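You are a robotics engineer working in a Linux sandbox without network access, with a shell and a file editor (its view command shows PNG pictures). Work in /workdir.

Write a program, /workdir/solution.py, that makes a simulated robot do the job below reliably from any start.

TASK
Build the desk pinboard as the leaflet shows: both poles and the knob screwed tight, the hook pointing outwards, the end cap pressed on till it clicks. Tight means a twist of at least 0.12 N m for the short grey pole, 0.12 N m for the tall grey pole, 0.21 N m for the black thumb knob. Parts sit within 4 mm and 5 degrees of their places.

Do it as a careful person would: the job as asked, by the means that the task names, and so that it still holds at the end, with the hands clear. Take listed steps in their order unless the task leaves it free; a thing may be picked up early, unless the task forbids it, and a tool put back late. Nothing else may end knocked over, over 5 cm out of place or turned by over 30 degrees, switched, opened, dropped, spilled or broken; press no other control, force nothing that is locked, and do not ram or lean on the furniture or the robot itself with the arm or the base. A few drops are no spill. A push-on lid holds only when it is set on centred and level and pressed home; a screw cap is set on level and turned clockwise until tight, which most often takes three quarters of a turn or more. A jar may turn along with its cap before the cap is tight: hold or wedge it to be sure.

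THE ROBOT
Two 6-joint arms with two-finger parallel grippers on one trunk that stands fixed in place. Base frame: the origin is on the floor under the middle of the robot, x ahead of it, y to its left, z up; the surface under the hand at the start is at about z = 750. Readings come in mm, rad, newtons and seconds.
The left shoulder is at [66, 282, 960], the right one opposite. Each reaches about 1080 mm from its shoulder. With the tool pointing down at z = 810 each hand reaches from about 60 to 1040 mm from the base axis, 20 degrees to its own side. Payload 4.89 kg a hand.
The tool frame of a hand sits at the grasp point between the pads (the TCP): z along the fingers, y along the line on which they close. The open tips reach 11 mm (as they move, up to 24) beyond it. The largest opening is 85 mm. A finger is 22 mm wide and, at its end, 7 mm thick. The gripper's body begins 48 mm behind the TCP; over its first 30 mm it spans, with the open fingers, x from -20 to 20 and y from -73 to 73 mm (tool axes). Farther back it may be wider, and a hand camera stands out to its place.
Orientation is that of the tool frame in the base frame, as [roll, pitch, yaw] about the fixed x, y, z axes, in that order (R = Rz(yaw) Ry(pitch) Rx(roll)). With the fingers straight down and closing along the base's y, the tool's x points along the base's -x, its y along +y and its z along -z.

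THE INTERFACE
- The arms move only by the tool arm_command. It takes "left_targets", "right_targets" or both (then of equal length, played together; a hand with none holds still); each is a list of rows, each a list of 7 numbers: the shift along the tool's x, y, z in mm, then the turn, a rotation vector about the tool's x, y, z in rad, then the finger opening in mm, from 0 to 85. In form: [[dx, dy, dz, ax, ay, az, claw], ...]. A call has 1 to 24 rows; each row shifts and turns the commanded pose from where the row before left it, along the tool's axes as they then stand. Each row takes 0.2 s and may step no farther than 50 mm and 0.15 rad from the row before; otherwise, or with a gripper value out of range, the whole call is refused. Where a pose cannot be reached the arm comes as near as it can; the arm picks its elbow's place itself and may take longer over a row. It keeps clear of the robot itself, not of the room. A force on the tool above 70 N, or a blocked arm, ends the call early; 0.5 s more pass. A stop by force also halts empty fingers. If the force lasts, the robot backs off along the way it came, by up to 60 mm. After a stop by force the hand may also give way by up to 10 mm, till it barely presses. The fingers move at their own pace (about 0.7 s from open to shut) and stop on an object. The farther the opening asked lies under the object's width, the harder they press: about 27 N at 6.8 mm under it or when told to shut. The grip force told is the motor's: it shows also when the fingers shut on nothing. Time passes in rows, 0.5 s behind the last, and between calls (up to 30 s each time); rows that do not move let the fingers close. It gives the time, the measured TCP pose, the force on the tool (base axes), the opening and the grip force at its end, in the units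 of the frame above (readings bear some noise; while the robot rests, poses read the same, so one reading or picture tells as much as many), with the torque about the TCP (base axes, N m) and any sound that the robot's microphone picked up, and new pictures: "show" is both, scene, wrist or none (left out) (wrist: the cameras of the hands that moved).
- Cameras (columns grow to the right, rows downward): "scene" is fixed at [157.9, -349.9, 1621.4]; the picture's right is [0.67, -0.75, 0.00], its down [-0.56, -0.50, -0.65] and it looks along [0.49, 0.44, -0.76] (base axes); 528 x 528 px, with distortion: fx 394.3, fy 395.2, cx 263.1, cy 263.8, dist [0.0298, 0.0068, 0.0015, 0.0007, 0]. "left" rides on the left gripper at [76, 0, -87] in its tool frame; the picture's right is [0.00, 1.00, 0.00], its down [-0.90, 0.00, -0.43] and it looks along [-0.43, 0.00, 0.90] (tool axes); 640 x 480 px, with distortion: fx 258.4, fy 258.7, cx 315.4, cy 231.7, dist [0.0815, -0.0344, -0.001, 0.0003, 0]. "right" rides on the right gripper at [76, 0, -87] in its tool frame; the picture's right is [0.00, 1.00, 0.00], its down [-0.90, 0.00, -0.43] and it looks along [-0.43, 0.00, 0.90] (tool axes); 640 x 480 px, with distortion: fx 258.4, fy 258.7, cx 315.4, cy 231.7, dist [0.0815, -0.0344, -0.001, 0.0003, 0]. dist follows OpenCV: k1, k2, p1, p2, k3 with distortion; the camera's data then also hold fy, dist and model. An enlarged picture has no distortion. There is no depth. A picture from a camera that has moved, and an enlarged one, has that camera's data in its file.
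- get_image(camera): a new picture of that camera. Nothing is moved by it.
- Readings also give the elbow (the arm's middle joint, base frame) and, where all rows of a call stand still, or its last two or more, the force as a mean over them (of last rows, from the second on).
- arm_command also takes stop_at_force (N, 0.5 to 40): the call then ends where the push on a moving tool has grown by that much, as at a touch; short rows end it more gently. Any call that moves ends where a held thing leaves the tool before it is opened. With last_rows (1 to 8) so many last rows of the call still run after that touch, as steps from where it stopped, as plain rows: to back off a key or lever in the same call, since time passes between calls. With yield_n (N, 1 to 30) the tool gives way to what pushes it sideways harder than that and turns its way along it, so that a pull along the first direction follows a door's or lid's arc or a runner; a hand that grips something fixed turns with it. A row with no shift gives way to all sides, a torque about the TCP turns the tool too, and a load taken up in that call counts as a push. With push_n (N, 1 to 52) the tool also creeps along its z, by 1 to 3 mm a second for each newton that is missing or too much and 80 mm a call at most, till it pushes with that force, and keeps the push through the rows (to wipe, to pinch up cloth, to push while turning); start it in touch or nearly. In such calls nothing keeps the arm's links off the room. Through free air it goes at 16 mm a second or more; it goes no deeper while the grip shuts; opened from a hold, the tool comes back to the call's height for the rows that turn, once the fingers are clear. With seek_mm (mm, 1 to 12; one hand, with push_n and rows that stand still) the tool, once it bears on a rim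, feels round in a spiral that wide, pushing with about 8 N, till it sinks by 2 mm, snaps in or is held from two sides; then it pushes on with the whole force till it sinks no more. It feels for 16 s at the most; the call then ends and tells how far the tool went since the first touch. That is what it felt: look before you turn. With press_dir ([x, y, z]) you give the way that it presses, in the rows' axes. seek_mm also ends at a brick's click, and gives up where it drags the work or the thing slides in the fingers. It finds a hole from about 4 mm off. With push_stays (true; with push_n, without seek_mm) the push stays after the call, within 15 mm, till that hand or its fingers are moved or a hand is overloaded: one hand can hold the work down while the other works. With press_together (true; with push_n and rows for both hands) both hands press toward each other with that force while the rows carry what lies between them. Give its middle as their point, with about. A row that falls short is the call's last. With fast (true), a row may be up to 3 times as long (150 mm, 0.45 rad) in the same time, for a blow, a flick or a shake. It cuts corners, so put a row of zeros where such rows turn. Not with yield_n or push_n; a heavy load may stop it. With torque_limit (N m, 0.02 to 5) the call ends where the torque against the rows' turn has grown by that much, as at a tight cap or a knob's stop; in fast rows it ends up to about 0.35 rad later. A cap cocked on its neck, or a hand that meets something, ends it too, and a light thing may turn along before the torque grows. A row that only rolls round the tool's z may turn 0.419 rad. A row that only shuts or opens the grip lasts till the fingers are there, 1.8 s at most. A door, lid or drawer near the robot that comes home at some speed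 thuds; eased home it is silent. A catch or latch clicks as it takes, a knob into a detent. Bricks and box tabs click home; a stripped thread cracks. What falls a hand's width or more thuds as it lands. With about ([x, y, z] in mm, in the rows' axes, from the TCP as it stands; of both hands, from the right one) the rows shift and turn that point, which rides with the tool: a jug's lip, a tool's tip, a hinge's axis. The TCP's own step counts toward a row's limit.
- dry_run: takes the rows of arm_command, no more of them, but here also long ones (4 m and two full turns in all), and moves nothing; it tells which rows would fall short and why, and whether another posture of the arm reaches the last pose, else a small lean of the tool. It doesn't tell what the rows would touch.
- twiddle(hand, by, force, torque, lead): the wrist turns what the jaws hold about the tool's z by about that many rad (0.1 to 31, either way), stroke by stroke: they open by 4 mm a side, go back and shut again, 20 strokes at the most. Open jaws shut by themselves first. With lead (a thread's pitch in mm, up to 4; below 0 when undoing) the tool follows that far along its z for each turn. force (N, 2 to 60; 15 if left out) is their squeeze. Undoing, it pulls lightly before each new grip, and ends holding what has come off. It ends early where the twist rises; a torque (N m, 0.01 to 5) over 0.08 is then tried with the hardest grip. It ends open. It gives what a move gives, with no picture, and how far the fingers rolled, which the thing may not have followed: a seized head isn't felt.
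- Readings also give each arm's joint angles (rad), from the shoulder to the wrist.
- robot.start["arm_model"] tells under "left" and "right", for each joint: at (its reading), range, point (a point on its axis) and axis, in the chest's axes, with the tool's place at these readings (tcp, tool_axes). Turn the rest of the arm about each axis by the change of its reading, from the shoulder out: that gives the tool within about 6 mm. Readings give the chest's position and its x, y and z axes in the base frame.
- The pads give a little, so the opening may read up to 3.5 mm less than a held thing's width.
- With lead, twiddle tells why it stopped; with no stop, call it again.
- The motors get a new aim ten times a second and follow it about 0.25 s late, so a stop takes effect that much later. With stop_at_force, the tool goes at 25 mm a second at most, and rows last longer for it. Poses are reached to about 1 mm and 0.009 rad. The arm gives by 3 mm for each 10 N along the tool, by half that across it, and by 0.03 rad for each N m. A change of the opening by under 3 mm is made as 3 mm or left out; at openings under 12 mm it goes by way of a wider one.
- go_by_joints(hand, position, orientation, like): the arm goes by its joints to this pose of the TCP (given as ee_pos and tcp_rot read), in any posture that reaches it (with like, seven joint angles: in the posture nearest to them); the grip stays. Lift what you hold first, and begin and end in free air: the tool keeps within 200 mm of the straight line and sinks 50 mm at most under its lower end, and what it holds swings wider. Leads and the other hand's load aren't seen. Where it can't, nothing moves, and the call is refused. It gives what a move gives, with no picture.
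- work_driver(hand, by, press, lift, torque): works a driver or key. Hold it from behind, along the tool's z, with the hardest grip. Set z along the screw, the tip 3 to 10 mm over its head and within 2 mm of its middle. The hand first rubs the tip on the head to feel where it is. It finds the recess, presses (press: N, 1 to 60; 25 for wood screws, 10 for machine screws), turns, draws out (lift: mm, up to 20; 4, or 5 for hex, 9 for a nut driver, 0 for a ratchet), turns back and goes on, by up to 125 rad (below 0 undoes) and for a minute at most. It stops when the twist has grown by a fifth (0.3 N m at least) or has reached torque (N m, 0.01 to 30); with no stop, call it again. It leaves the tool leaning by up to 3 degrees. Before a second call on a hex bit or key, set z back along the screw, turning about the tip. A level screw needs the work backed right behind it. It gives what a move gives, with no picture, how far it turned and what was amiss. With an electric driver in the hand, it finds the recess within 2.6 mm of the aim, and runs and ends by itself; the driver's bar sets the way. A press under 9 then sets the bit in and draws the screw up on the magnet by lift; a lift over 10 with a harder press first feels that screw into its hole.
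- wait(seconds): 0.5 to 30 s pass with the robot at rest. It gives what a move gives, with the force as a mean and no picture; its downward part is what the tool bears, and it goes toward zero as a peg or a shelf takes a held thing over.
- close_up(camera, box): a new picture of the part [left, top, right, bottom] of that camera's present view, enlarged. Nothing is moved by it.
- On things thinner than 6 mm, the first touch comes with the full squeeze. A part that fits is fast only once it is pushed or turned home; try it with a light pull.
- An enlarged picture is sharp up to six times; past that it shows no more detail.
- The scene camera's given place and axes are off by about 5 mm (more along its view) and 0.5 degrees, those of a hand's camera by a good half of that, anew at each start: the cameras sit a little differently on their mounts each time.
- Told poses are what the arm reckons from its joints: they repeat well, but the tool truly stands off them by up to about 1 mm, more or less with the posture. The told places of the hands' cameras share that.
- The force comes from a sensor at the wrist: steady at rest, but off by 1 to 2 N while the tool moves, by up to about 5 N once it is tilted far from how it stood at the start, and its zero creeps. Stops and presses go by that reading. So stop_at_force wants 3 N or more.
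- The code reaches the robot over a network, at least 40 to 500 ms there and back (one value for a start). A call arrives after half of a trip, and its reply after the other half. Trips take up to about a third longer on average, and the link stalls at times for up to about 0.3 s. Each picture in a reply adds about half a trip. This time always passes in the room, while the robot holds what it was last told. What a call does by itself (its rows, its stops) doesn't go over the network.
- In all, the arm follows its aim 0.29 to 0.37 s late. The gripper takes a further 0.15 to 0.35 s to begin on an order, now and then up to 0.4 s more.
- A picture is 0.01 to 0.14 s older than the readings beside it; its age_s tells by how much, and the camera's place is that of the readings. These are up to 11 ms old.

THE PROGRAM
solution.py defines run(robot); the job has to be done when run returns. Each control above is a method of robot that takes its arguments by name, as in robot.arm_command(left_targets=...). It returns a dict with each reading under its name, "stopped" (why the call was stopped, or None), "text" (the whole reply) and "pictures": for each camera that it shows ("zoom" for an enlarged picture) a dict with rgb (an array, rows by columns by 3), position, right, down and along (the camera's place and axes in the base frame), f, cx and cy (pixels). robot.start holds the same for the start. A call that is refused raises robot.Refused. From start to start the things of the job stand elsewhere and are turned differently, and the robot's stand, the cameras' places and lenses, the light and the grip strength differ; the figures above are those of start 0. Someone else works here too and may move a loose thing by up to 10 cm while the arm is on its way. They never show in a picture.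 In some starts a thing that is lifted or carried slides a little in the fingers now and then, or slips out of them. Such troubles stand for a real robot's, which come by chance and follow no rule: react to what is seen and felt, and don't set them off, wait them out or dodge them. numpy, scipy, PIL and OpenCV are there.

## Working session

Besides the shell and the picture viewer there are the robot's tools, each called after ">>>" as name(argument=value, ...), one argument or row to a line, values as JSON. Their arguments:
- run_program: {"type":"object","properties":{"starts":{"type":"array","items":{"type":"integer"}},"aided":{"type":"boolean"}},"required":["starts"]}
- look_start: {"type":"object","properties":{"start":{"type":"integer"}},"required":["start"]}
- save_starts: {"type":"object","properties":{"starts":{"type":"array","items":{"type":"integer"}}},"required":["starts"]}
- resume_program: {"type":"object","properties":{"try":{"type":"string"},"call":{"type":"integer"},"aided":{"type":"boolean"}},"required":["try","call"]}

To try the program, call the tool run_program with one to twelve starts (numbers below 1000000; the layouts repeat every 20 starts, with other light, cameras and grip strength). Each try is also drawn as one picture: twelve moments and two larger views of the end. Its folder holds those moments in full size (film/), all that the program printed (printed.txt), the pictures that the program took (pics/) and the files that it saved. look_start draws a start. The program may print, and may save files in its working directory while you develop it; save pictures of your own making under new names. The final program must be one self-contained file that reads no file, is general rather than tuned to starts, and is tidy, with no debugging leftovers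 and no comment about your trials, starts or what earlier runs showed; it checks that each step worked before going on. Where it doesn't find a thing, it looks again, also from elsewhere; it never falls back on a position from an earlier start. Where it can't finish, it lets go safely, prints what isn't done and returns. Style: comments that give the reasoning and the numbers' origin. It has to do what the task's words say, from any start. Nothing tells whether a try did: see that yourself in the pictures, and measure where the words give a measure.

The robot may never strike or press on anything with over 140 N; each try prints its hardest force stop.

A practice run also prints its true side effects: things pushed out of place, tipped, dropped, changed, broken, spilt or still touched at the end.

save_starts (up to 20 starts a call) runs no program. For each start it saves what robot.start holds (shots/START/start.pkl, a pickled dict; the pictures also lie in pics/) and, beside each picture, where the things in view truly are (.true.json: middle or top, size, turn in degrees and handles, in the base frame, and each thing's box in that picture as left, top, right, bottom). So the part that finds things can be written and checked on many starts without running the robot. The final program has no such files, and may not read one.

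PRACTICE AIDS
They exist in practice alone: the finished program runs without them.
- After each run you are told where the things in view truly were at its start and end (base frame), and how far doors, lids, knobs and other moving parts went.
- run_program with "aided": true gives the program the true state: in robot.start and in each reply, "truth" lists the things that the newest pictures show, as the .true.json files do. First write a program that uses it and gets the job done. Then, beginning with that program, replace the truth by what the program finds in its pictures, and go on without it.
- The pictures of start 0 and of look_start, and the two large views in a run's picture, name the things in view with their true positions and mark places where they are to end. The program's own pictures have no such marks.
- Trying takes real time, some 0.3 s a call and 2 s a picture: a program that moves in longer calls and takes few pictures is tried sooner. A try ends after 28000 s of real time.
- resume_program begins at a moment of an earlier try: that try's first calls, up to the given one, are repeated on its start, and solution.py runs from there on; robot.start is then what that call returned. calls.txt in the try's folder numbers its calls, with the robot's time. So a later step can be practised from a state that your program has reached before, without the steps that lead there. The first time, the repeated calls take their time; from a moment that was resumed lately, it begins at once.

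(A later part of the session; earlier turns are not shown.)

```bash
cd /workdir && cat src/10_geometry.py src/20_parts.py src/25_kit.py
```

```text
import math
from collections import namedtuple
from contextlib import suppress
from copy import copy
from functools import lru_cache, partial
from itertools import combinations, islice, product

import cv2
import numpy as np
from scipy.spatial.distance import cdist
from scipy.spatial.transform import Rotation

# ======================================================================================
# Frames. Lengths are in mm, angles in rad; a pose is a 4 x 4 matrix.
# ======================================================================================

UP = np.array([0.0, 0.0, 1.0])
DOWN = np.diag([-1.0, 1.0, -1.0])   # tool: fingers down, camera on the robot's side
TABLE = 750.0                       # height of the desk top, from the task


def turn(x=0.0, y=0.0, z=0.0):
    """The rotation matrix of the rotation vector (x, y, z)."""
    return cv2.Rodrigues(np.array([x, y, z], float))[0]


def frame(place=(0, 0, 0), axes=None):
    pose = np.eye(4)
    pose[:3, 3] = place
    if axes is not None:
        pose[:3, :3] = axes
    return pose


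inverse = np.linalg.inv


def apply(pose, points):
    return np.asarray(points, float) @ pose[:3, :3].T + pose[:3, 3]


def shifted(pose, by):
    return frame(by) @ pose


def raised(pose, by):
    return shifted(pose, by * UP)


def twist(step):
    """The pose that shifts by step[:3] and turns by step[3:]."""
    return frame(step[:3], turn(*step[3:]))


def rotvec(axes):
    return Rotation.from_matrix(axes).as_rotvec()


def heading(pose):
    return math.atan2(pose[1, 0], pose[0, 0])


def unit(vector):
    return vector / np.linalg.norm(vector, axis=-1, keepdims=True)


def wrap(angle):
    return (angle + math.pi) % (2 * math.pi) - math.pi


# ======================================================================================
# Solids: every thing is a few boxes and upright tubes in a frame of its own.
# ======================================================================================

class Box:
    def __init__(self, xs, ys, zs, colour=None, edges=True):
        self.low, self.high = np.sort(np.array([xs, ys, zs], float), axis=1).T
        self.colour, self.edges = colour, edges

    def distance(self, points):
        """Signed distance of the points from the solid."""
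        over = np.maximum(self.low - points, points - self.high)
        return np.linalg.norm(np.maximum(over, 0), axis=-1) + np.minimum(over.max(-1), 0)

    def blocks(self, points, rays):
        """Whether the solid lies on the way from each point to point + ray."""
        rays = np.where(np.abs(rays) < 1e-9, 1e-9, rays)
        a, b = (self.low - points) / rays, (self.high - points) / rays
        return np.maximum(np.minimum(a, b).max(-1), 0) < np.minimum(np.maximum(a, b).min(-1), 1)

    def outline(self, eye, step):
        """Points on the edges that may show in a picture, each with the edge's direction."""
        for axis in range(3):
            i, j = (axis + 1) % 3, (axis + 2) % 3
            for a in (self.low[i], self.high[i]):
                for b in (self.low[j], self.high[j]):
                    start, end = self.low.copy(), self.high.copy()
                    start[i] = end[i] = a
                    start[j] = end[j] = b
                    yield line_points(start, end, step)

    def skin(self, step):
        """Points all over the surface, about step apart."""
        ticks = (np.linspace(a, b, math.ceil((b - a) / step) + 1) for a, b in zip(self.low, self.high))
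        points = np.array(list(product(*ticks)))
        return points[self.distance(points) > -1e-6]


class Tube:
    def __init__(self, radius, zs, colour=None, bore=0.0, at=(0, 0), edges=True):
        self.low = np.array([*np.subtract(at, radius), zs[0]], float)
        self.high = np.array([*np.add(at, radius), zs[1]], float)
        self.radius, self.bore, self.colour, self.edges = radius, bore, colour, edges

    @property
    def at(self):
        return self.low[:2] + self.radius

    def distance(self, points):
        r = np.linalg.norm(points[..., :2] - self.at, axis=-1)
        across = np.maximum(r - self.radius, self.bore - r) if self.bore else r - self.radius
        along = np.maximum(self.low[2] - points[..., 2], points[..., 2] - self.high[2])
        return (np.hypot(np.maximum(across, 0), np.maximum(along, 0))
                + np.minimum(np.maximum(across, along), 0))

    def blocks(self, points, rays):
        start, way = points[:, :2] - self.at, rays[:, :2]
        square = (way ** 2).sum(-1) + 1e-12
        nearest = -(start * way).sum(-1) / square
        miss = (start ** 2).sum(-1) - nearest ** 2 * square
        half, half_bore = (np.sqrt(np.maximum(r * r - miss, 0) / square)
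                           for r in (self.radius, self.bore))
        rise = np.where(np.abs(rays[:, 2]) < 1e-9, 1e-9, rays[:, 2])
        a, b = (self.low[2] - points[:, 2]) / rise, (self.high[2] - points[:, 2]) / rise
        first = np.maximum(np.maximum(np.minimum(a, b), nearest - half), 0)
        last = np.minimum(np.minimum(np.maximum(a, b), nearest + half), 1)
        through_bore = (first >= nearest - half_bore) & (last <= nearest + half_bore)
        return (first < last) & ~through_bore

    def outline(self, eye, step):
        for radius in filter(None, (self.radius, self.bore)):
            count = max(12, int(2 * math.pi * radius / step))
            angle = np.arange(count) * 2 * math.pi / count
            out = np.c_[np.cos(angle), np.sin(angle), np.zeros(count)]
            for z in (self.low[2], self.high[2]):
                yield out * radius + [*self.at, z], np.cross(UP, out)
        to_eye = eye[:2] - self.at
        if np.linalg.norm(to_eye) > 1.5 * self.radius:
            for side in (-1, 1):
                angle = (math.atan2(to_eye[1], to_eye[0])
                         + side * math.acos(self.radius / np.linalg.norm(to_eye)))
                x, y = self.at + self.radius * np.array([math.cos(angle), math.sin(angle)])
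                yield line_points(np.array([x, y, self.low[2]]),
                                  np.array([x, y, self.high[2]]), step)

    def skin(self, step):
        angles = np.linspace(0, 2 * math.pi, max(8, int(2 * math.pi * self.radius / step)), False)
        levels = np.linspace(self.low[2], self.high[2], math.ceil((self.high - self.low)[2] / step) + 1)
        return np.array([[*(self.at + self.radius * np.array([math.cos(a), math.sin(a)])), z]
                         for a, z in product(angles, levels)])


class Balls:
    """A chain of balls, for an arm's links."""

    def __init__(self, centres, radii):
        self.centres, self.radii = centres, radii
        self.low, self.high = (centres - radii[:, None]).min(0), (centres + radii[:, None]).max(0)

    def distance(self, points):
        return (cdist(points, self.centres) - self.radii).min(1)

    def blocks(self, points, rays):
        to_centres = self.centres - points[:, None]
        shares = np.clip(np.einsum("ijk,ik->ij", to_centres, rays) / (rays ** 2).sum(1)[:, None], 0, 1)
        return (np.linalg.norm(to_centres - shares[..., None] * rays[:, None], axis=2) < self.radii).any(1)


def line_points(start, end, step):
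    """Points along a line, none within 2 mm of its ends, where corners are rounded."""
    length = np.linalg.norm(end - start)
    along = np.linspace(2, length - 2, int(max(length - 4, 0) / step))
    way = (end - start) / max(length, 1e-9)
    return start + along[:, None] * way, np.tile(way, (len(along), 1))


def moved(solid, by):
    solid = copy(solid)
    solid.low, solid.high = solid.low + by, solid.high + by
    return solid


def hull(solids):
    """The box round all the solids."""
    return Box(*zip(np.min([s.low for s in solids], 0), np.max([s.high for s in solids], 0)))


def skin(solids, step):
    return np.vstack([solid.skin(step) for solid in solids])


def gaps(points, radii, bodies, within):
    """The room between balls at the points and each body, a (pose, solids) pair, near them."""
    result = [within]
    for pose, solids in bodies:
        local = apply(inverse(pose), points)
        near = hull(solids).distance(local) - radii < within
        if near.any():
            result.append(min((solid.distance(local[near]) - radii[near]).min() for solid in solids))
    return np.minimum(result, within)


def hidden(points, eye, bodies):
    """Which points one of the bodies hides from the eye."""
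    rays = eye - points
    points = points + 0.4 * unit(rays)   # off the surface that they lie on
    result = np.zeros(len(points), bool)
    for pose, solids in bodies:
        local, local_rays = apply(inverse(pose), points), rays @ pose[:3, :3]
        if len(solids) == 1 or hull(solids).blocks(local, local_rays).any():
            for solid in solids:
                result |= solid.blocks(local, local_rays)
    return result


# ======================================================================================
# The kit, as measured in calibrated close-ups. The base's frame is the pinboard's: its
# origin lies on the desk midway between the studs, x runs from the short pole to the tall
# one and y to the back. The other parts have their origin under their holes.
# ======================================================================================

STUD = 135.0   # half the distance between the studs


def stud(x, foot, top):
    """An M6 stud with its chamfered end."""
    return [Tube(3, (foot, top - 0.6), at=(x, 0)), Tube(2.4, (top - 0.01, top), at=(x, 0))]


def pole(length, foot=0.0):
    """A pole of 16 mm, chamfered to 11 mm at its top."""
    return [Tube(8, (foot, length - 3), "grey"), Tube(5.5, (length - 0.01, length))]


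# Only the base's upper edges count: the lower ones drown in its shadow.
BASE = [Box((-159.7, 159.7), (-73, 26.4), (0, 13.6), "slate", edges=False),
        Box((-159.7, 159.7), (-73, 26.4), (13.59, 13.6)),
        *stud(-STUD, 14, 31), *stud(STUD, 14, 31)]
LEDGE = [Box((-150, 150), (-14.9, 14.9), (0, 3.9), "cream"),
         Tube(4, (3.99, 4), at=(-STUD, 0)), Tube(5, (3.99, 4), at=(STUD, 0)),
         Box((-116, -55), (-67.2, -14.9), (0, 3.9), "cream"),
         Tube(24, (4, 14), "cream", bore=21, at=(-88, -41)),
         Box((-54.8, 114.8), (-62.9, -15.3), (0, 19.6), "cream")]
SHORT_POLE = pole(145)
TALL_POLE = pole(187.5) + stud(0, 187.5, 201.5)
PANEL = [Box((-119, 119), (-6, 6), (0, 119.5), "cream", edges=False),   # its edges are rounded
         Box((-114.6, 114.6), (-6.05, 6.05), (6, 113.8), "pink"),
         *(Tube(12.5, zs, "cream", bore=8.6, at=(x, 0))
           for x in (-STUD, STUD) for zs in ((0, 18), (102, 120)))]
SPACER = [Tube(12, (0, 45.2), "purple", bore=8.6)]
HOOK = [Tube(13.5, (0, 15), "black", bore=8.6),
        Box((-59.7, -12), (-6.3, 6.3), (0.5, 7.1), "black"),
        Box((-59.7, -53.8), (-6.3, 6.3), (7.1, 21.1), "black")]
CAP = [Tube(11.9, (0, 16.8), "cream"), Tube(8, (16.8, 19.5), "cream", edges=False)]
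SHELF = [Tube(60, (0, 8), "wood", bore=8.6), Tube(15, (8, 23), "cream", bore=8.6)]
KNOB = [Tube(15.7, (6, 18), "black"), Tube(11, (0, 6), "black", edges=False),
        Tube(9, (18, 20.5), "black", edges=False)]
CUP = [Tube(20, (2, 62), "teal", bore=17), Tube(17, (0, 3), "teal", edges=False)]


# What else stands on the desk. The leaflet is a board that leans back by 0.31 rad on a foot.
POLE_BLOCK = [Box((-60, 60), (-30, 30), (0, 36), "wood")]
PANEL_REST = [Box((-76, 76), (-28, 28), (0, 28), "wood")]
LEAFLET = [Box((-210, 210), (0, 0.01), (0, 305)), Box((-210, 210), (0, 4), (0, 200), "cream", edges=False),
           Box((-210, 210), (4, 130), (0, 45), edges=False)]
WIPER = [Box((-52, 52), (-22, 22), (0, 21), "blue")]
CARDS = [Box((-38, 38), (-25, 25), (0, 20), "yellow")]


def tip_reach(opening):
    """How far the finger tips stand beyond the TCP: 24 mm when shut, 11 mm when open.

    The fingers swing on links of 57 mm, which stand straight at an opening of 12 mm.
    """
    return 24.2 - 57 + math.sqrt(57 ** 2 - (opening / 2 - 6) ** 2)


def gripper(opening):
    """The gripper's solids in the tool's frame, as the other hand's camera shows them."""
    half, tip = opening / 2, tip_reach(opening)
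    solids = [Tube(39, (-190, -98)), Box((-20, 20), (-42, 42), (-100, -48)),
              Box((-56, -30), (-19, 19), (-122, -80))]
    for side in (-1, 1):
        solids += [Box((-11, 11), (side * half, side * (half + 7.5)), (tip - 38, tip)),
                   Box((-11, 11), (side * half, side * (half + 14)), (tip - 38, tip - 8)),
                   Box((-14, 14), (side * half, side * (half + 30)), (tip - 54, tip - 40)),
                   Box((-20, 20), (side * min(half, 0.55 * half + 3), side * (0.45 * half + 54)),
                       (-98, tip - 50))]
    return solids


CAMERA_HOUSING = Box((38, 98), (-14, 14), (-125, -82))


UPRIGHT = np.eye(4)
IN_HOLDER = frame((0, 0, 6))   # the block and the rest carry poles and panel 6 mm over the desk
ALL_ROUND = np.radians(range(0, 360, 10))
POLES = (SHORT_POLE, TALL_POLE)


class Thing:
    """Something on the desk; its pose is None till it has been found.

    rests: the ways in which it is set out on the desk. yaws: how it may be turned then.
    falls: the other ways in which it may come to rest, looked for once it has gone astray.
    """

    def __init__(self, name, solids, spins=1, rests=(UPRIGHT,), yaws=ALL_ROUND):
        self.name, self.solids, self.rests, self.yaws, self.pose = name, solids, rests, yaws, None
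        self.falls, self.astray = [], False
        self.hull = hull(solids)
        self.middle = (self.hull.low + self.hull.high) / 2
        # The turns about its z that leave it looking the same.
        self.spins = [frame(axes=turn(z=2 * math.pi * k / spins)) for k in range(spins)]
        self.round = spins > 2

    @property
    def body(self):
        return self.pose, self.solids

    def bulk(self):
        length, width, height = self.hull.high - self.hull.low
        return length * width, height

    def yaw_shows(self, pose):
        return not self.round or abs(pose[2, 2]) < 0.9

    def reversed(self, pose):
        """The pose with the thing's ends swapped, by half a turn about the upright through its middle."""
        about = frame(apply(pose, self.middle))
        return about @ frame(axes=turn(z=math.pi)) @ inverse(about) @ pose


def bystanders():
    """What stands on the desk beside the kit. Leaflets are set up to be read from the front."""
    leaflets = [Thing("leaflet", LEAFLET, 1, [frame(axes=turn(x=-0.31))], np.radians(range(-120, -59, 5)))
                for _ in range(2)]
    return leaflets + [Thing("wiper", WIPER, 2), Thing("cards", CARDS, 2)]


# A way to hold a part: the pads close on `width` mm, about the upright line through (x, y),
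# with their ends no lower than `floor`. At heading 0 they close along the part's y.
Hold = namedtuple("Hold", "x y floor width heading")

# Where a part meets the end of a pole or stud: the point of the part that has to be lined
# up, and how high over its place the part is then.
Gate = namedtuple("Gate", "point height")


class Part(Thing):
    """place: its origin on the pinboard. twist: what the task calls tight, in N m.
    proud: how high over its place it may come to rest before it is screwed or pressed home.
    sight: how high over its first gate it waits, so that the rim under it stays in view."""

    def __init__(self, name, solids, place, gates, holds, spins=24, twist=0.0, proud=0.0, sight=25.0):
        super().__init__(name, solids, spins)
        self.place, self.holds, self.twist, self.proud = frame(place), holds, twist, proud
        self.gates = gates if isinstance(gates, list) else [Gate((0, 0, 0), gates)]
        self.over = self.gates[0].height + sight
        self.fits = self.spins if self.round else self.spins[:1]
        radius, length = self.hull.high[0], self.hull.high[2]
        self.rolls = self.round and length > radius   # it can lie on its side
        if self.rolls:
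            self.falls.append(frame((0, 0, radius), turn(y=math.pi / 2)))
        if solids in (CAP, KNOB, CUP):
            self.falls.append(frame((0, 0, length), turn(y=math.pi)))
        if solids in POLES + (PANEL,):
            self.rests = [] if self.round else [IN_HOLDER]   # the poles are looked for in their block

    def rims(self, goal):
        """The middles of the rims that the part first goes over, when its place is the goal."""
        gate = self.gates[0]
        points = [(-STUD, 0, 0), (STUD, 0, 0)] if self.solids is LEDGE else [gate.point]
        return apply(raised(goal, gate.height), points)

    def grips(self):
        """(cost, width, the tool's pose in the part's frame) for all ways to grip the part.

        A part that is to be screwed is best held along its axis, since it needs no new grip then.
        """
        for hold, lean in product(self.holds, LEANS):
            yield abs(lean) * (3 if self.twist else 1), hold.width, grip_pose(hold, lean)
        if not self.rolls:
            return
        # A hand that leans by about 45 degrees can stand a lying part up, or lay an upturned one down.
        width, length = self.holds[0].width, self.hull.high[2]
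        upturned = frame((0, 0, length), turn(x=math.pi))
        for off, lean, side in product((0, 25, -25, 50) if length > 100 else (0,), (0.79, 0.62, 0.96), (-1, 1)):
            hold = Hold(0, 0, max(length / 2 - 14 + off, 3), width, 0)
            for end in (UPRIGHT, upturned):
                yield 3 + abs(off) / 100 + abs(lean - 0.79), width, end @ side_grip(hold, side * lean)
            if lean == 0.79:
                yield 3 + abs(off) / 100, width, side_grip(hold._replace(floor=length / 2 - 11 + off),
                                                           side * math.pi / 2)


LEANS = np.radians([0, 10, -10, 20, -20, 30, -30, 40, -40, 50, -50])


def kit():
    """The parts in the leaflet's order."""
    half, quarter = math.pi, math.pi / 2
    hook_holds = [Hold(0, 0, 2.5, 27, side + off) for side in (0, half) for off in (0, -0.35, 0.35)]
    hook_holds += [Hold(-23.1, 0, 2.5, 73.2, side) for side in (quarter, -quarter)]
    rings = [Gate((STUD, 0, 0), 187.5), Gate((-STUD, 0, 0), 145),
             Gate((STUD, 0, 102), 85.5), Gate((-STUD, 0, 102), 43)]
    return [
        # The ledge's holes have 1 and 2 mm of play, so it is lined up at a third of the way between them.
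        Part("ledge", LEDGE, (0, 0, 14), [Gate((-STUD / 3, 0, 0), 17)],
             [Hold(0, -39, 6, 48, 0), Hold(30, -39, 6, 48, half)], 1, sight=55),
        Part("short pole", SHORT_POLE, (-STUD, 0, 18), 13, [Hold(0, 0, 115, 16, 0)], twist=0.12, proud=7),
        Part("tall pole", TALL_POLE, (STUD, 0, 18), 13, [Hold(0, 0, 158, 16, 0)], twist=0.12, proud=7),
        Part("panel", PANEL, (0, 0, 18), rings, [Hold(-30, 0, 88, 12, side) for side in (0, half)], 2),
        Part("spacer", SPACER, (STUD, 0, 138), 67.5, [Hold(0, 0, 20, 24, 0)]),
        Part("hook", HOOK, (-STUD, 0, 138), 25, hook_holds, 1),
        Part("end cap", CAP, (-STUD, 0, 154), 9, [Hold(0, 0, 3, 24, 0)], proud=5),
        Part("shelf", SHELF, (STUD, 0, 183), 22.5, [Hold(0, 0, 10, 30, 0)]),
        Part("knob", KNOB, (STUD, 0, 206), 13.5, [Hold(0, 0, 4, 31, 0)], twist=0.21, proud=7),
        Part("cup", CUP, (-88, -41, 18), 10, [Hold(0, 0, 34, 40, 0)]),
    ]


def grip_pose(hold, lean):
    """The tool's pose in the part's frame; it leans about the line on which the pads close."""
    axes = turn(z=hold.heading) @ DOWN @ turn(y=lean)
    tip = tip_reach(hold.width)
    # A leaning pad is shifted toward its low corner, so that it still covers a low part.
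    on_line = np.array([-8 * math.sin(lean), 0, tip - 6])
    low_corner = np.array([-11 * np.sign(math.sin(lean)), 0, tip])
    return frame((*(np.array([hold.x, hold.y]) - (axes @ on_line)[:2]),
                  hold.floor - (axes @ low_corner)[2]), axes)


def side_grip(hold, lean):
    """A leaning grip in which the finger tips stay 1.5 mm off the desk that the part lies on."""
    grip = grip_pose(hold, lean)
    way = np.sign(grip[0, 2])
    corners = apply(grip, [(x, 0, tip_reach(hold.width)) for x in (-11, 11)])
    return shifted(grip, (way * (hold.width / 2 - 1.5 - (way * corners[:, 0]).max()), 0, 0))
```

```bash
cd /workdir && cat src/30_fit.py src/40_arm.py
```

```text
# ======================================================================================
# Pictures, and fitting a thing's edges to them
# ======================================================================================

def camera_pose(picture):
    axes = np.array([picture["right"], picture["down"], picture["along"]]).T
    return frame(picture["position"], Rotation.from_matrix(axes).as_matrix())


class View:
    """An enlarged picture (these have no distortion) and the place of its camera."""

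    def __init__(self, picture, mount, screens=()):
        self.rgb = np.asarray(picture["rgb"])
        self.f, self.centre = picture["f"], np.array([picture["cx"], picture["cy"]])
        self.told = camera_pose(picture)
        self.pose = self.told @ mount
        self.screens = list(screens)   # bodies that may be in the way, such as the fingers
        self._slopes = {}

    @property
    def eye(self):
        return self.pose[:3, 3]

    def behind(self, bodies):
        """The same view, with these bodies in the way as well."""
        view = copy(self)
        view.screens = self.screens + bodies
        return view

    def project(self, points):
        local = (points - self.eye) @ self.pose[:3, :3]
        return self.f * local[..., :2] / np.maximum(local[..., 2:], 1.0) + self.centre

    def shows(self, points, margin=4):
        pixels = self.project(points)
        size = np.array(self.rgb.shape[1::-1])
        inside = ((pixels > margin) & (pixels < size - 1 - margin)).all(-1)
        return inside & ~hidden(points, self.eye, self.screens)

    def scale(self, point):
        """Pixels to the mm at this point."""
        return self.f / max((point - self.eye) @ self.pose[:3, 2], 20.0)

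    def edge_strength(self, pixels, normals, blur):
        """The colour step across edges with these normals, along one row of pixels each."""
        if blur not in self._slopes:
            smooth = cv2.GaussianBlur(self.rgb.astype(np.float32), (0, 0), blur)
            gain = 2.5 * math.hypot(blur, 1) / 8   # so that a clean step reads as its height
            self._slopes[blur] = [smooth] + [cv2.Sobel(smooth, -1, *axis, scale=gain)
                                             for axis in ((1, 0), (0, 1))]
        level, dx, dy = (sample(image, pixels) for image in self._slopes[blur])
        nx, ny = normals[:, 0, None, None], normals[:, 1, None, None]
        across, along = (np.sqrt((slope ** 2).mean(-1))
                         for slope in (dx * nx + dy * ny, dy * nx - dx * ny))
        # As a share of the brightness there, an edge is as strong in the shade as in the light.
        return np.maximum(across - along, 0) / (level.mean((1, 2))[:, None] + 20)


def sample(image, pixels):
    pixels = pixels.astype(np.float32)
    return cv2.remap(image, pixels[..., 0], pixels[..., 1], cv2.INTER_LINEAR,
                     borderMode=cv2.BORDER_REPLICATE)


class Edges:
    """The points on a thing's edges that one view should show, for a guess of its pose."""

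    def __init__(self, view, solids, pose, spacing=5):
        self.view = view
        self.scale = view.scale(apply(pose, (solids[0].low + solids[0].high) / 2))
        eye = apply(inverse(pose), view.eye)
        pieces = [piece for solid in solids if solid.edges
                  for piece in solid.outline(eye, max(spacing / self.scale, 0.7))]
        local, ways = (np.vstack(column) for column in zip(*pieces))
        seen = ~hidden(local, eye, [(np.eye(4), solids)]) & view.shows(apply(pose, local))
        self.local = local[seen]
        self.pixels = view.project(apply(pose, self.local))
        ways = view.project(apply(pose, self.local + 0.1 * ways[seen])) - self.pixels
        self.normals = unit(ways[:, ::-1] * [1, -1] + 1e-12)

    def __len__(self):
        return len(self.local)

    def slopes(self, pose_of, values):
        """How far each point moves across its edge, in pixels, for each of the values."""
        columns = []
        for step in 1e-4 * np.eye(len(values)):
            moved = self.view.project(apply(pose_of(values + step), self.local))
            columns.append(((moved - self.pixels) * self.normals).sum(-1) / 1e-4)
        return np.array(columns).T

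    def profile(self, reach, blur):
        """Edge strength along each point's normal, and the offsets that it was read at."""
        offsets = np.arange(-math.ceil(reach) - 1, math.ceil(reach) + 1.1, 0.5)
        pixels = self.pixels[:, None] + offsets[:, None] * self.normals[:, None]
        return self.view.edge_strength(pixels, self.normals, blur), offsets

    def match(self, reach):
        """The offset to the likeliest edge within reach pixels, and a weight for it."""
        strength, offsets = self.profile(reach, 1.2)
        before, here, after = strength[:, :-2], strength[:, 1:-1], strength[:, 2:]
        peaks = np.where((here >= before) & (here > after), clear_edge(here), 0)
        best = (peaks * np.exp(-(offsets[1:-1] / reach) ** 2)).argmax(1)
        a, b, c, weight = (m[np.arange(len(self)), best] for m in (before, here, after, peaks))
        return offsets[best + 1] + 0.25 * (c - a) / np.maximum(2 * b - a - c, 1e-6), weight


def clear_edge(strength):
    """0 for grain (steps of 1 or 2 %), toward 1 for a clear edge (from about 10 %)."""
    return strength ** 2 / (strength ** 2 + 0.05 ** 2)


Fit = namedtuple("Fit", "pose support count")


def fit(solids, guess, views, spread, about=None):
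    """Move a thing from the guess till its edges lie on those in the views.

    spread: how far off the guess may be, in three shifts and three turns along the axes
    of the frame `about` (the room's axes at the thing's origin if left out). The result's
    support is the share of the `count` edge points in view that found an edge.
    """
    about = frame(guess[:3, 3]) if about is None else about
    spread = np.array(spread, float)
    free = np.eye(6)[spread > 0] * spread
    rest = inverse(about) @ guess

    def pose_of(values):
        return about @ twist(values @ free) @ rest

    def edges_at(values, spacing=5):
        found = (Edges(view, solids, pose_of(values), spacing) for view in views)
        return [edges for edges in found if len(edges) > 3]

    values = np.zeros(len(free))
    for share in (1, 0.25):   # the search is linear, so it is made again round its first result
        values = values + share * coarse_search(
            edges_at(values, 8), lambda step: pose_of(values + share * step), len(free))
    for reach_mm, reach_px in ((1.5, 4), (1.0, 3), (0.6, 2.5), (0.4, 2), (0.4, 2)):
        normal, pull = np.eye(len(free)), -values
        for edges in edges_at(values):
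            reach = max(reach_mm * edges.scale, reach_px)
            offset, weight = edges.match(reach)
            slopes = edges.slopes(pose_of, values)
            # Neighbouring points share their errors, so each counts as good to 3 pixels.
            weight = weight / (1 + (2 * offset / reach) ** 2) / 3 ** 2
            normal += slopes.T @ (slopes * weight[:, None])
            pull += slopes.T @ (offset * weight)
        values = values + np.linalg.solve(normal, pull)
    hits = []
    for edges in edges_at(values):
        tolerance = max(0.5 * edges.scale, 1.5)
        offset, weight = edges.match(tolerance)
        hits.extend(weight * (np.abs(offset) < tolerance))
    return Fit(pose_of(values), float(np.mean(hits)) if hits else 0.0, len(hits))


def coarse_search(all_edges, pose_of, size):
    """Try many poses within the spread, so that no edge locks on to its neighbour."""
    values = np.zeros(size)
    tables = []
    for edges in all_edges:
        slopes = edges.slopes(pose_of, values)
        reach = min(np.abs(slopes).sum(1).max(), 150)
        blur = float(np.clip(round(0.5 * edges.scale), 1.2, 3))
        strength, offsets = edges.profile(reach, blur)
        tables.append((slopes, clear_edge(strength), offsets))
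    if not tables:
        return values
    random = np.random.default_rng(0)
    trials = np.vstack([values, random.uniform(-1, 1, (3000, size)), random.normal(0, 0.25, (1000, size))])
    for scatter in (0.2, 0.1, 0.05, 0.025, 0):
        score = 0
        for slopes, clear, offsets in tables:
            index = np.rint((trials @ slopes.T - offsets[0]) * 2).astype(int)
            score = score + clear[np.arange(len(clear)), np.clip(index, 0, len(offsets) - 1)].sum(1)
        best = trials[np.argsort(-score * (1 - 0.03 * (trials ** 2).mean(1)))[:50]]
        trials = np.vstack([best, (best + random.normal(0, scatter, (25, 50, size))).reshape(-1, size)])
    return best[0]


def calibrate(solids, pose, views, mount):
    """Find how a hand's camera truly sits, from views of one thing at several wrist turns.

    Turning the wrist swings the camera round the tool's true axis, which shows where that
    axis lies in the camera's frame; the thing's known size gives the distance. Returns the
    mount's correction, the thing's pose and the remaining error in pixels.
    """
    # The mount is off by about 3 mm and 0.3 degrees; the arm's reckoning tilts the desk a bit.
    spread = np.array([3, 3, 3, 0.006, 0.006, 0.006, 10, 10, 0.01, 0.002, 0.002, 0.05])
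    matches = []
    for view in views:
        own = fit(solids, pose, [view], (8, 8, 3, 0.004, 0.004, 0.03))
        edges = Edges(view, solids, own.pose)
        offset, weight = edges.match(2.5)
        matches.append((view, edges, edges.pixels + offset[:, None] * edges.normals, weight))

    def poses_of(values):
        step = values * spread
        return twist(step[:6]), frame(pose[:3, 3]) @ twist(step[6:]) @ frame(axes=pose[:3, :3])

    def errors(values):
        correction, thing = poses_of(values)
        result = []
        for view, edges, found, _ in matches:
            view.pose = view.told @ mount @ correction
            result.append(((view.project(apply(thing, edges.local)) - found) * edges.normals).sum(1))
        return np.concatenate(result)

    values, weight = np.zeros(12), np.concatenate([match[3] for match in matches])
    for tolerance in (20, 5, 1, 1, 1):
        error = errors(values)
        slopes = np.array([errors(values + step) - error for step in 1e-4 * np.eye(12)]).T / 1e-4
        weighted = slopes.T * weight / (1 + (error / tolerance) ** 2) / 3 ** 2
        values -= np.linalg.solve(weighted @ slopes + np.eye(12), weighted @ error + values)
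    error = np.abs(errors(values))
    correction, thing = poses_of(values)
    return mount @ correction, thing, float(np.median(error[weight > 0.5]))


# ======================================================================================
# An arm, its gripper and its camera
# ======================================================================================

# Lengths from robot.start["arm_model"]: the upper arm, the forearm, the link between the
# last two wrist joints, the TCP's distance from them, and how far the tool runs inward of
# the plane in which the arm bends.
UPPER_ARM, FOREARM, WRIST_LINK, TOOL, OFFSET = 425.0, 392.0, 100.0, 242.0, 134.0
REACH = UPPER_ARM + FOREARM - 10   # never quite stretched
TRUNK = 200.0                      # the wrist stays this far ahead of the robot's middle
ROLL_LIMIT = 2.98                  # the last joint ends at 3.05


class Setback(Exception):
    """A step did not work; it may be tried again."""


class Arm:
    def __init__(self, robot, hand):
        self.robot, self.hand = robot, hand
        self.side = 1 if hand == "left" else -1
        self.root = np.add(robot.start["chest position"], robot.start["arm_model"][hand]["point"][0])
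        self.read(robot.start)
        self.aim, self.opening = self.pose, 85.0
        # Where it waits: high, short of the desk, with its camera on the desk's middle.
        self.home = frame((400, 370 * self.side, 1200), turn(z=-0.85 * self.side) @ turn(y=-0.45) @ DOWN)
        self.lens = robot.start["pictures"][hand]
        self.camera = inverse(self.pose) @ camera_pose(self.lens)   # in the tool's frame, as told
        self.mount = np.eye(4)                                      # its correction
        self.touching = False
        self.refused = []                                           # poses that it would not go to
        self.part, self.in_hand, self.held = None, None, None       # what it holds, how, how wide

    # ---- geometry ----

    def wrist(self, place, axis):
        """For a tool at this place along this axis: the wrist's middle, the way in which
        the arm reaches out, the way to its left, and the way of the wrist's link."""
        middle = place - TOOL * axis
        x, y = (middle - self.root)[:2]
        bearing = math.atan2(y, x) + self.side * math.asin(min(OFFSET / math.hypot(x, y), 1))
        ahead = np.array([math.cos(bearing), math.sin(bearing), 0])
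        left = np.cross(UP, ahead)
        return middle, ahead, left, unit(np.cross(axis, left))

    def roll(self, pose):
        """The last joint's angle."""
        link = self.wrist(pose[:3, 3], pose[:3, 2])[3]
        return math.atan2(link @ pose[:3, 1], -link @ pose[:3, 0])

    def rolled(self, place, axis, roll):
        """The tool's pose at this place, along this axis, with the last joint at this angle."""
        link = self.wrist(place, axis)[3]
        return frame(place, np.array([-link, np.cross(link, axis), axis]).T @ turn(z=roll))

    def balls(self, pose):
        """Centres and radii of balls that fill the arm's links; None if out of reach."""
        middle, ahead, left, link = self.wrist(pose[:3, 3], pose[:3, 2])
        inward, bend = -self.side * left, middle - WRIST_LINK * link
        out, up = (bend - self.root) @ ahead, (bend - self.root) @ UP
        span = math.hypot(out, up)
        if not 250 < span < REACH or min(bend[0], middle[0]) < TRUNK or abs(self.roll(pose)) > ROLL_LIMIT:
            return None
        rise = math.atan2(up, out) + math.acos((UPPER_ARM ** 2 + span ** 2 - FOREARM ** 2)
                                               / (2 * UPPER_ARM * span))
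        elbow = self.root + UPPER_ARM * (math.cos(rise) * ahead + math.sin(rise) * UP)
        # The radii are the housings' as pictures show them, and 8 mm to spare.
        links = [(self.root + 138 * inward, elbow + 138 * inward, 66),
                 (elbow + 138 * inward, elbow + 7 * inward, 66),
                 (elbow + 7 * inward, bend - 127 * inward, 50),
                 (bend - 150 * inward, bend, 48),
                 (bend - 20 * link, middle, 48),
                 (middle - 20 * pose[:3, 2], middle + 60 * pose[:3, 2], 48)]
        pieces = [np.linspace([*a, r], [*b, r], int(np.linalg.norm(b - a) / 25) + 2) for a, b, r in links]
        return np.vstack(pieces)[:, :3], np.vstack(pieces)[:, 3]

    def bodies(self, pose, spare=0.0):
        """The arm with its tool at this pose, as the other arm has to mind it."""
        links = self.balls(pose)
        return ([(pose, gripper(self.width) + [CAMERA_HOUSING])]
                + ([(np.eye(4), [Balls(links[0], links[1] + spare)])] if links else []))

    def facing(self, point, bearing, dip, distance):
        """The tool's pose from which the camera sees the point 8 degrees off the fingers' way,
        in the middle of the field that they leave free."""
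        eye = point - distance * (turn(z=bearing) @ turn(y=dip))[:, 0]
        axes = turn(z=bearing) @ turn(y=dip + 0.14 - math.pi / 2) @ DOWN
        return frame(eye - axes @ self.camera[:3, 3], axes)

    # ---- moving ----

    def read(self, reply):
        angles = reply[self.hand + "_tcp_rot"]
        self.pose = frame(reply[self.hand + "_ee_pos"], Rotation.from_euler("xyz", angles).as_matrix())
        self.width = reply[self.hand + "_gripper_width"]
        self.force = np.array(reply[self.hand + "_ft_force"])
        self.reply = reply

    def rows(self, poses):
        """The command that leads the aim through the poses."""
        rows = []
        for pose in poses:
            step, self.aim = inverse(self.aim) @ pose, pose
            rows.append([*map(float, [*step[:3, 3], *rotvec(step[:3, :3]), self.opening])])
        return {self.hand + "_targets": rows}

    def follow(self, poses, **options):
        """Play one row for each pose; returns why the arm stopped early, or None."""
        for first in range(0, len(poses), 24):
            self.read(self.robot.arm_command(**self.rows(poses[first:first + 24]), **options))
            stopped = self.reply["stopped"]
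            miss = self.pose[:3, 3] - self.aim[:3, 3]
            if stopped and "on the row's line" in stopped:   # a touch, always on an upright way
                self.aim = raised(self.aim, miss[2])
            elif stopped or "push_n" in options:
                self.aim = self.pose
            elif np.linalg.norm(miss) > 8:
                self.aim, stopped = self.pose, "it fell short"
            elif not options and not self.touching:
                self.resync(miss)
            if stopped:
                return stopped
        return None

    def resync(self, miss):
        """Keep self.aim on the robot's own aim, from which the rows count.

        The arm stands up to 0.45 mm (each way) and 0.005 rad off its aim; more is drift.
        """
        self.aim = shifted(self.aim, miss * (1 if np.linalg.norm(miss) > 1 else 0.2))
        if np.linalg.norm(rotvec(self.aim[:3, :3].T @ self.pose[:3, :3])) > 0.011:
            self.aim = frame(self.aim[:3, 3], self.pose[:3, :3])

    def move(self, pose, step=30, **options):
        return self.follow(between(self.aim, pose, step) + [pose], **options)

    def lift(self, by, step=15):
        return self.move(raised(self.aim, by), step)

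    def feel_down(self, by, step=2.5, force=6):
        """Go down till something is touched; short rows keep the touch gentle."""
        return self.move(raised(self.aim, -by), step, stop_at_force=force)

    def height(self, goal):
        """How far the held part is aimed over this goal."""
        return (self.aim @ self.in_hand - goal)[2, 3]

    def weigh(self):
        """The mean force and torque on the tool while it rests."""
        self.read(self.robot.wait(seconds=0.5))
        return np.array([self.force, self.reply[self.hand + "_ft_torque"]])

    def grip(self, opening):
        self.opening = min(opening, 85.0)
        self.follow([self.aim] * 3)

    def load(self):
        """Points on what it holds, in the tool's frame."""
        return apply(self.in_hand, skin(self.part.solids, 12)) if self.part else None

    def check_hold(self):
        if self.part and abs(self.width - self.held) > 2:
            raise Setback(f"the {self.part.name} has slipped out of its grip")

    # ---- looking ----

    def look(self, points, margin=12):
        """An enlarged picture that frames the points, as far as the camera sees them."""
        local = apply(inverse(self.pose @ self.camera), points)
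        slopes = local[:, :2] / np.maximum(local[:, 2:], 20)
        # The lens's first term of distortion is all that matters for framing.
        slopes *= 1 + self.lens["dist"][0] * np.minimum((slopes ** 2).sum(1, keepdims=True), 1)
        size = np.array(self.lens["rgb"].shape[1::-1])
        pixels = np.clip(self.lens["f"] * slopes + [self.lens["cx"], self.lens["cy"]], 0, size)
        low, high = pixels.min(0) - margin, pixels.max(0) + margin
        box = size * np.clip(((high - low) / size).max(), 1 / 6, 1)   # sharp up to six times
        corner = np.clip((low + high - box) / 2, 0, size - box)
        reply = self.robot.close_up(camera=self.hand, box=[*map(round, [*corner, *(corner + box)])])
        return View(reply["pictures"]["zoom"], self.mount, [(self.pose, gripper(self.width))])


def between(start, end, step):
    """Poses on the straight way, at most step mm and 0.14 rad (a row's limit is 0.15) apart."""
    shift, swing = end[:3, 3] - start[:3, 3], rotvec(start[:3, :3].T @ end[:3, :3])
    count = math.ceil(max(np.linalg.norm(shift) / step, np.linalg.norm(swing) / 0.14, 1e-3))
    return [frame(start[:3, 3] + share * shift, start[:3, :3] @ turn(*(share * swing)))
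            for share in np.arange(1, count + 1) / count]
```

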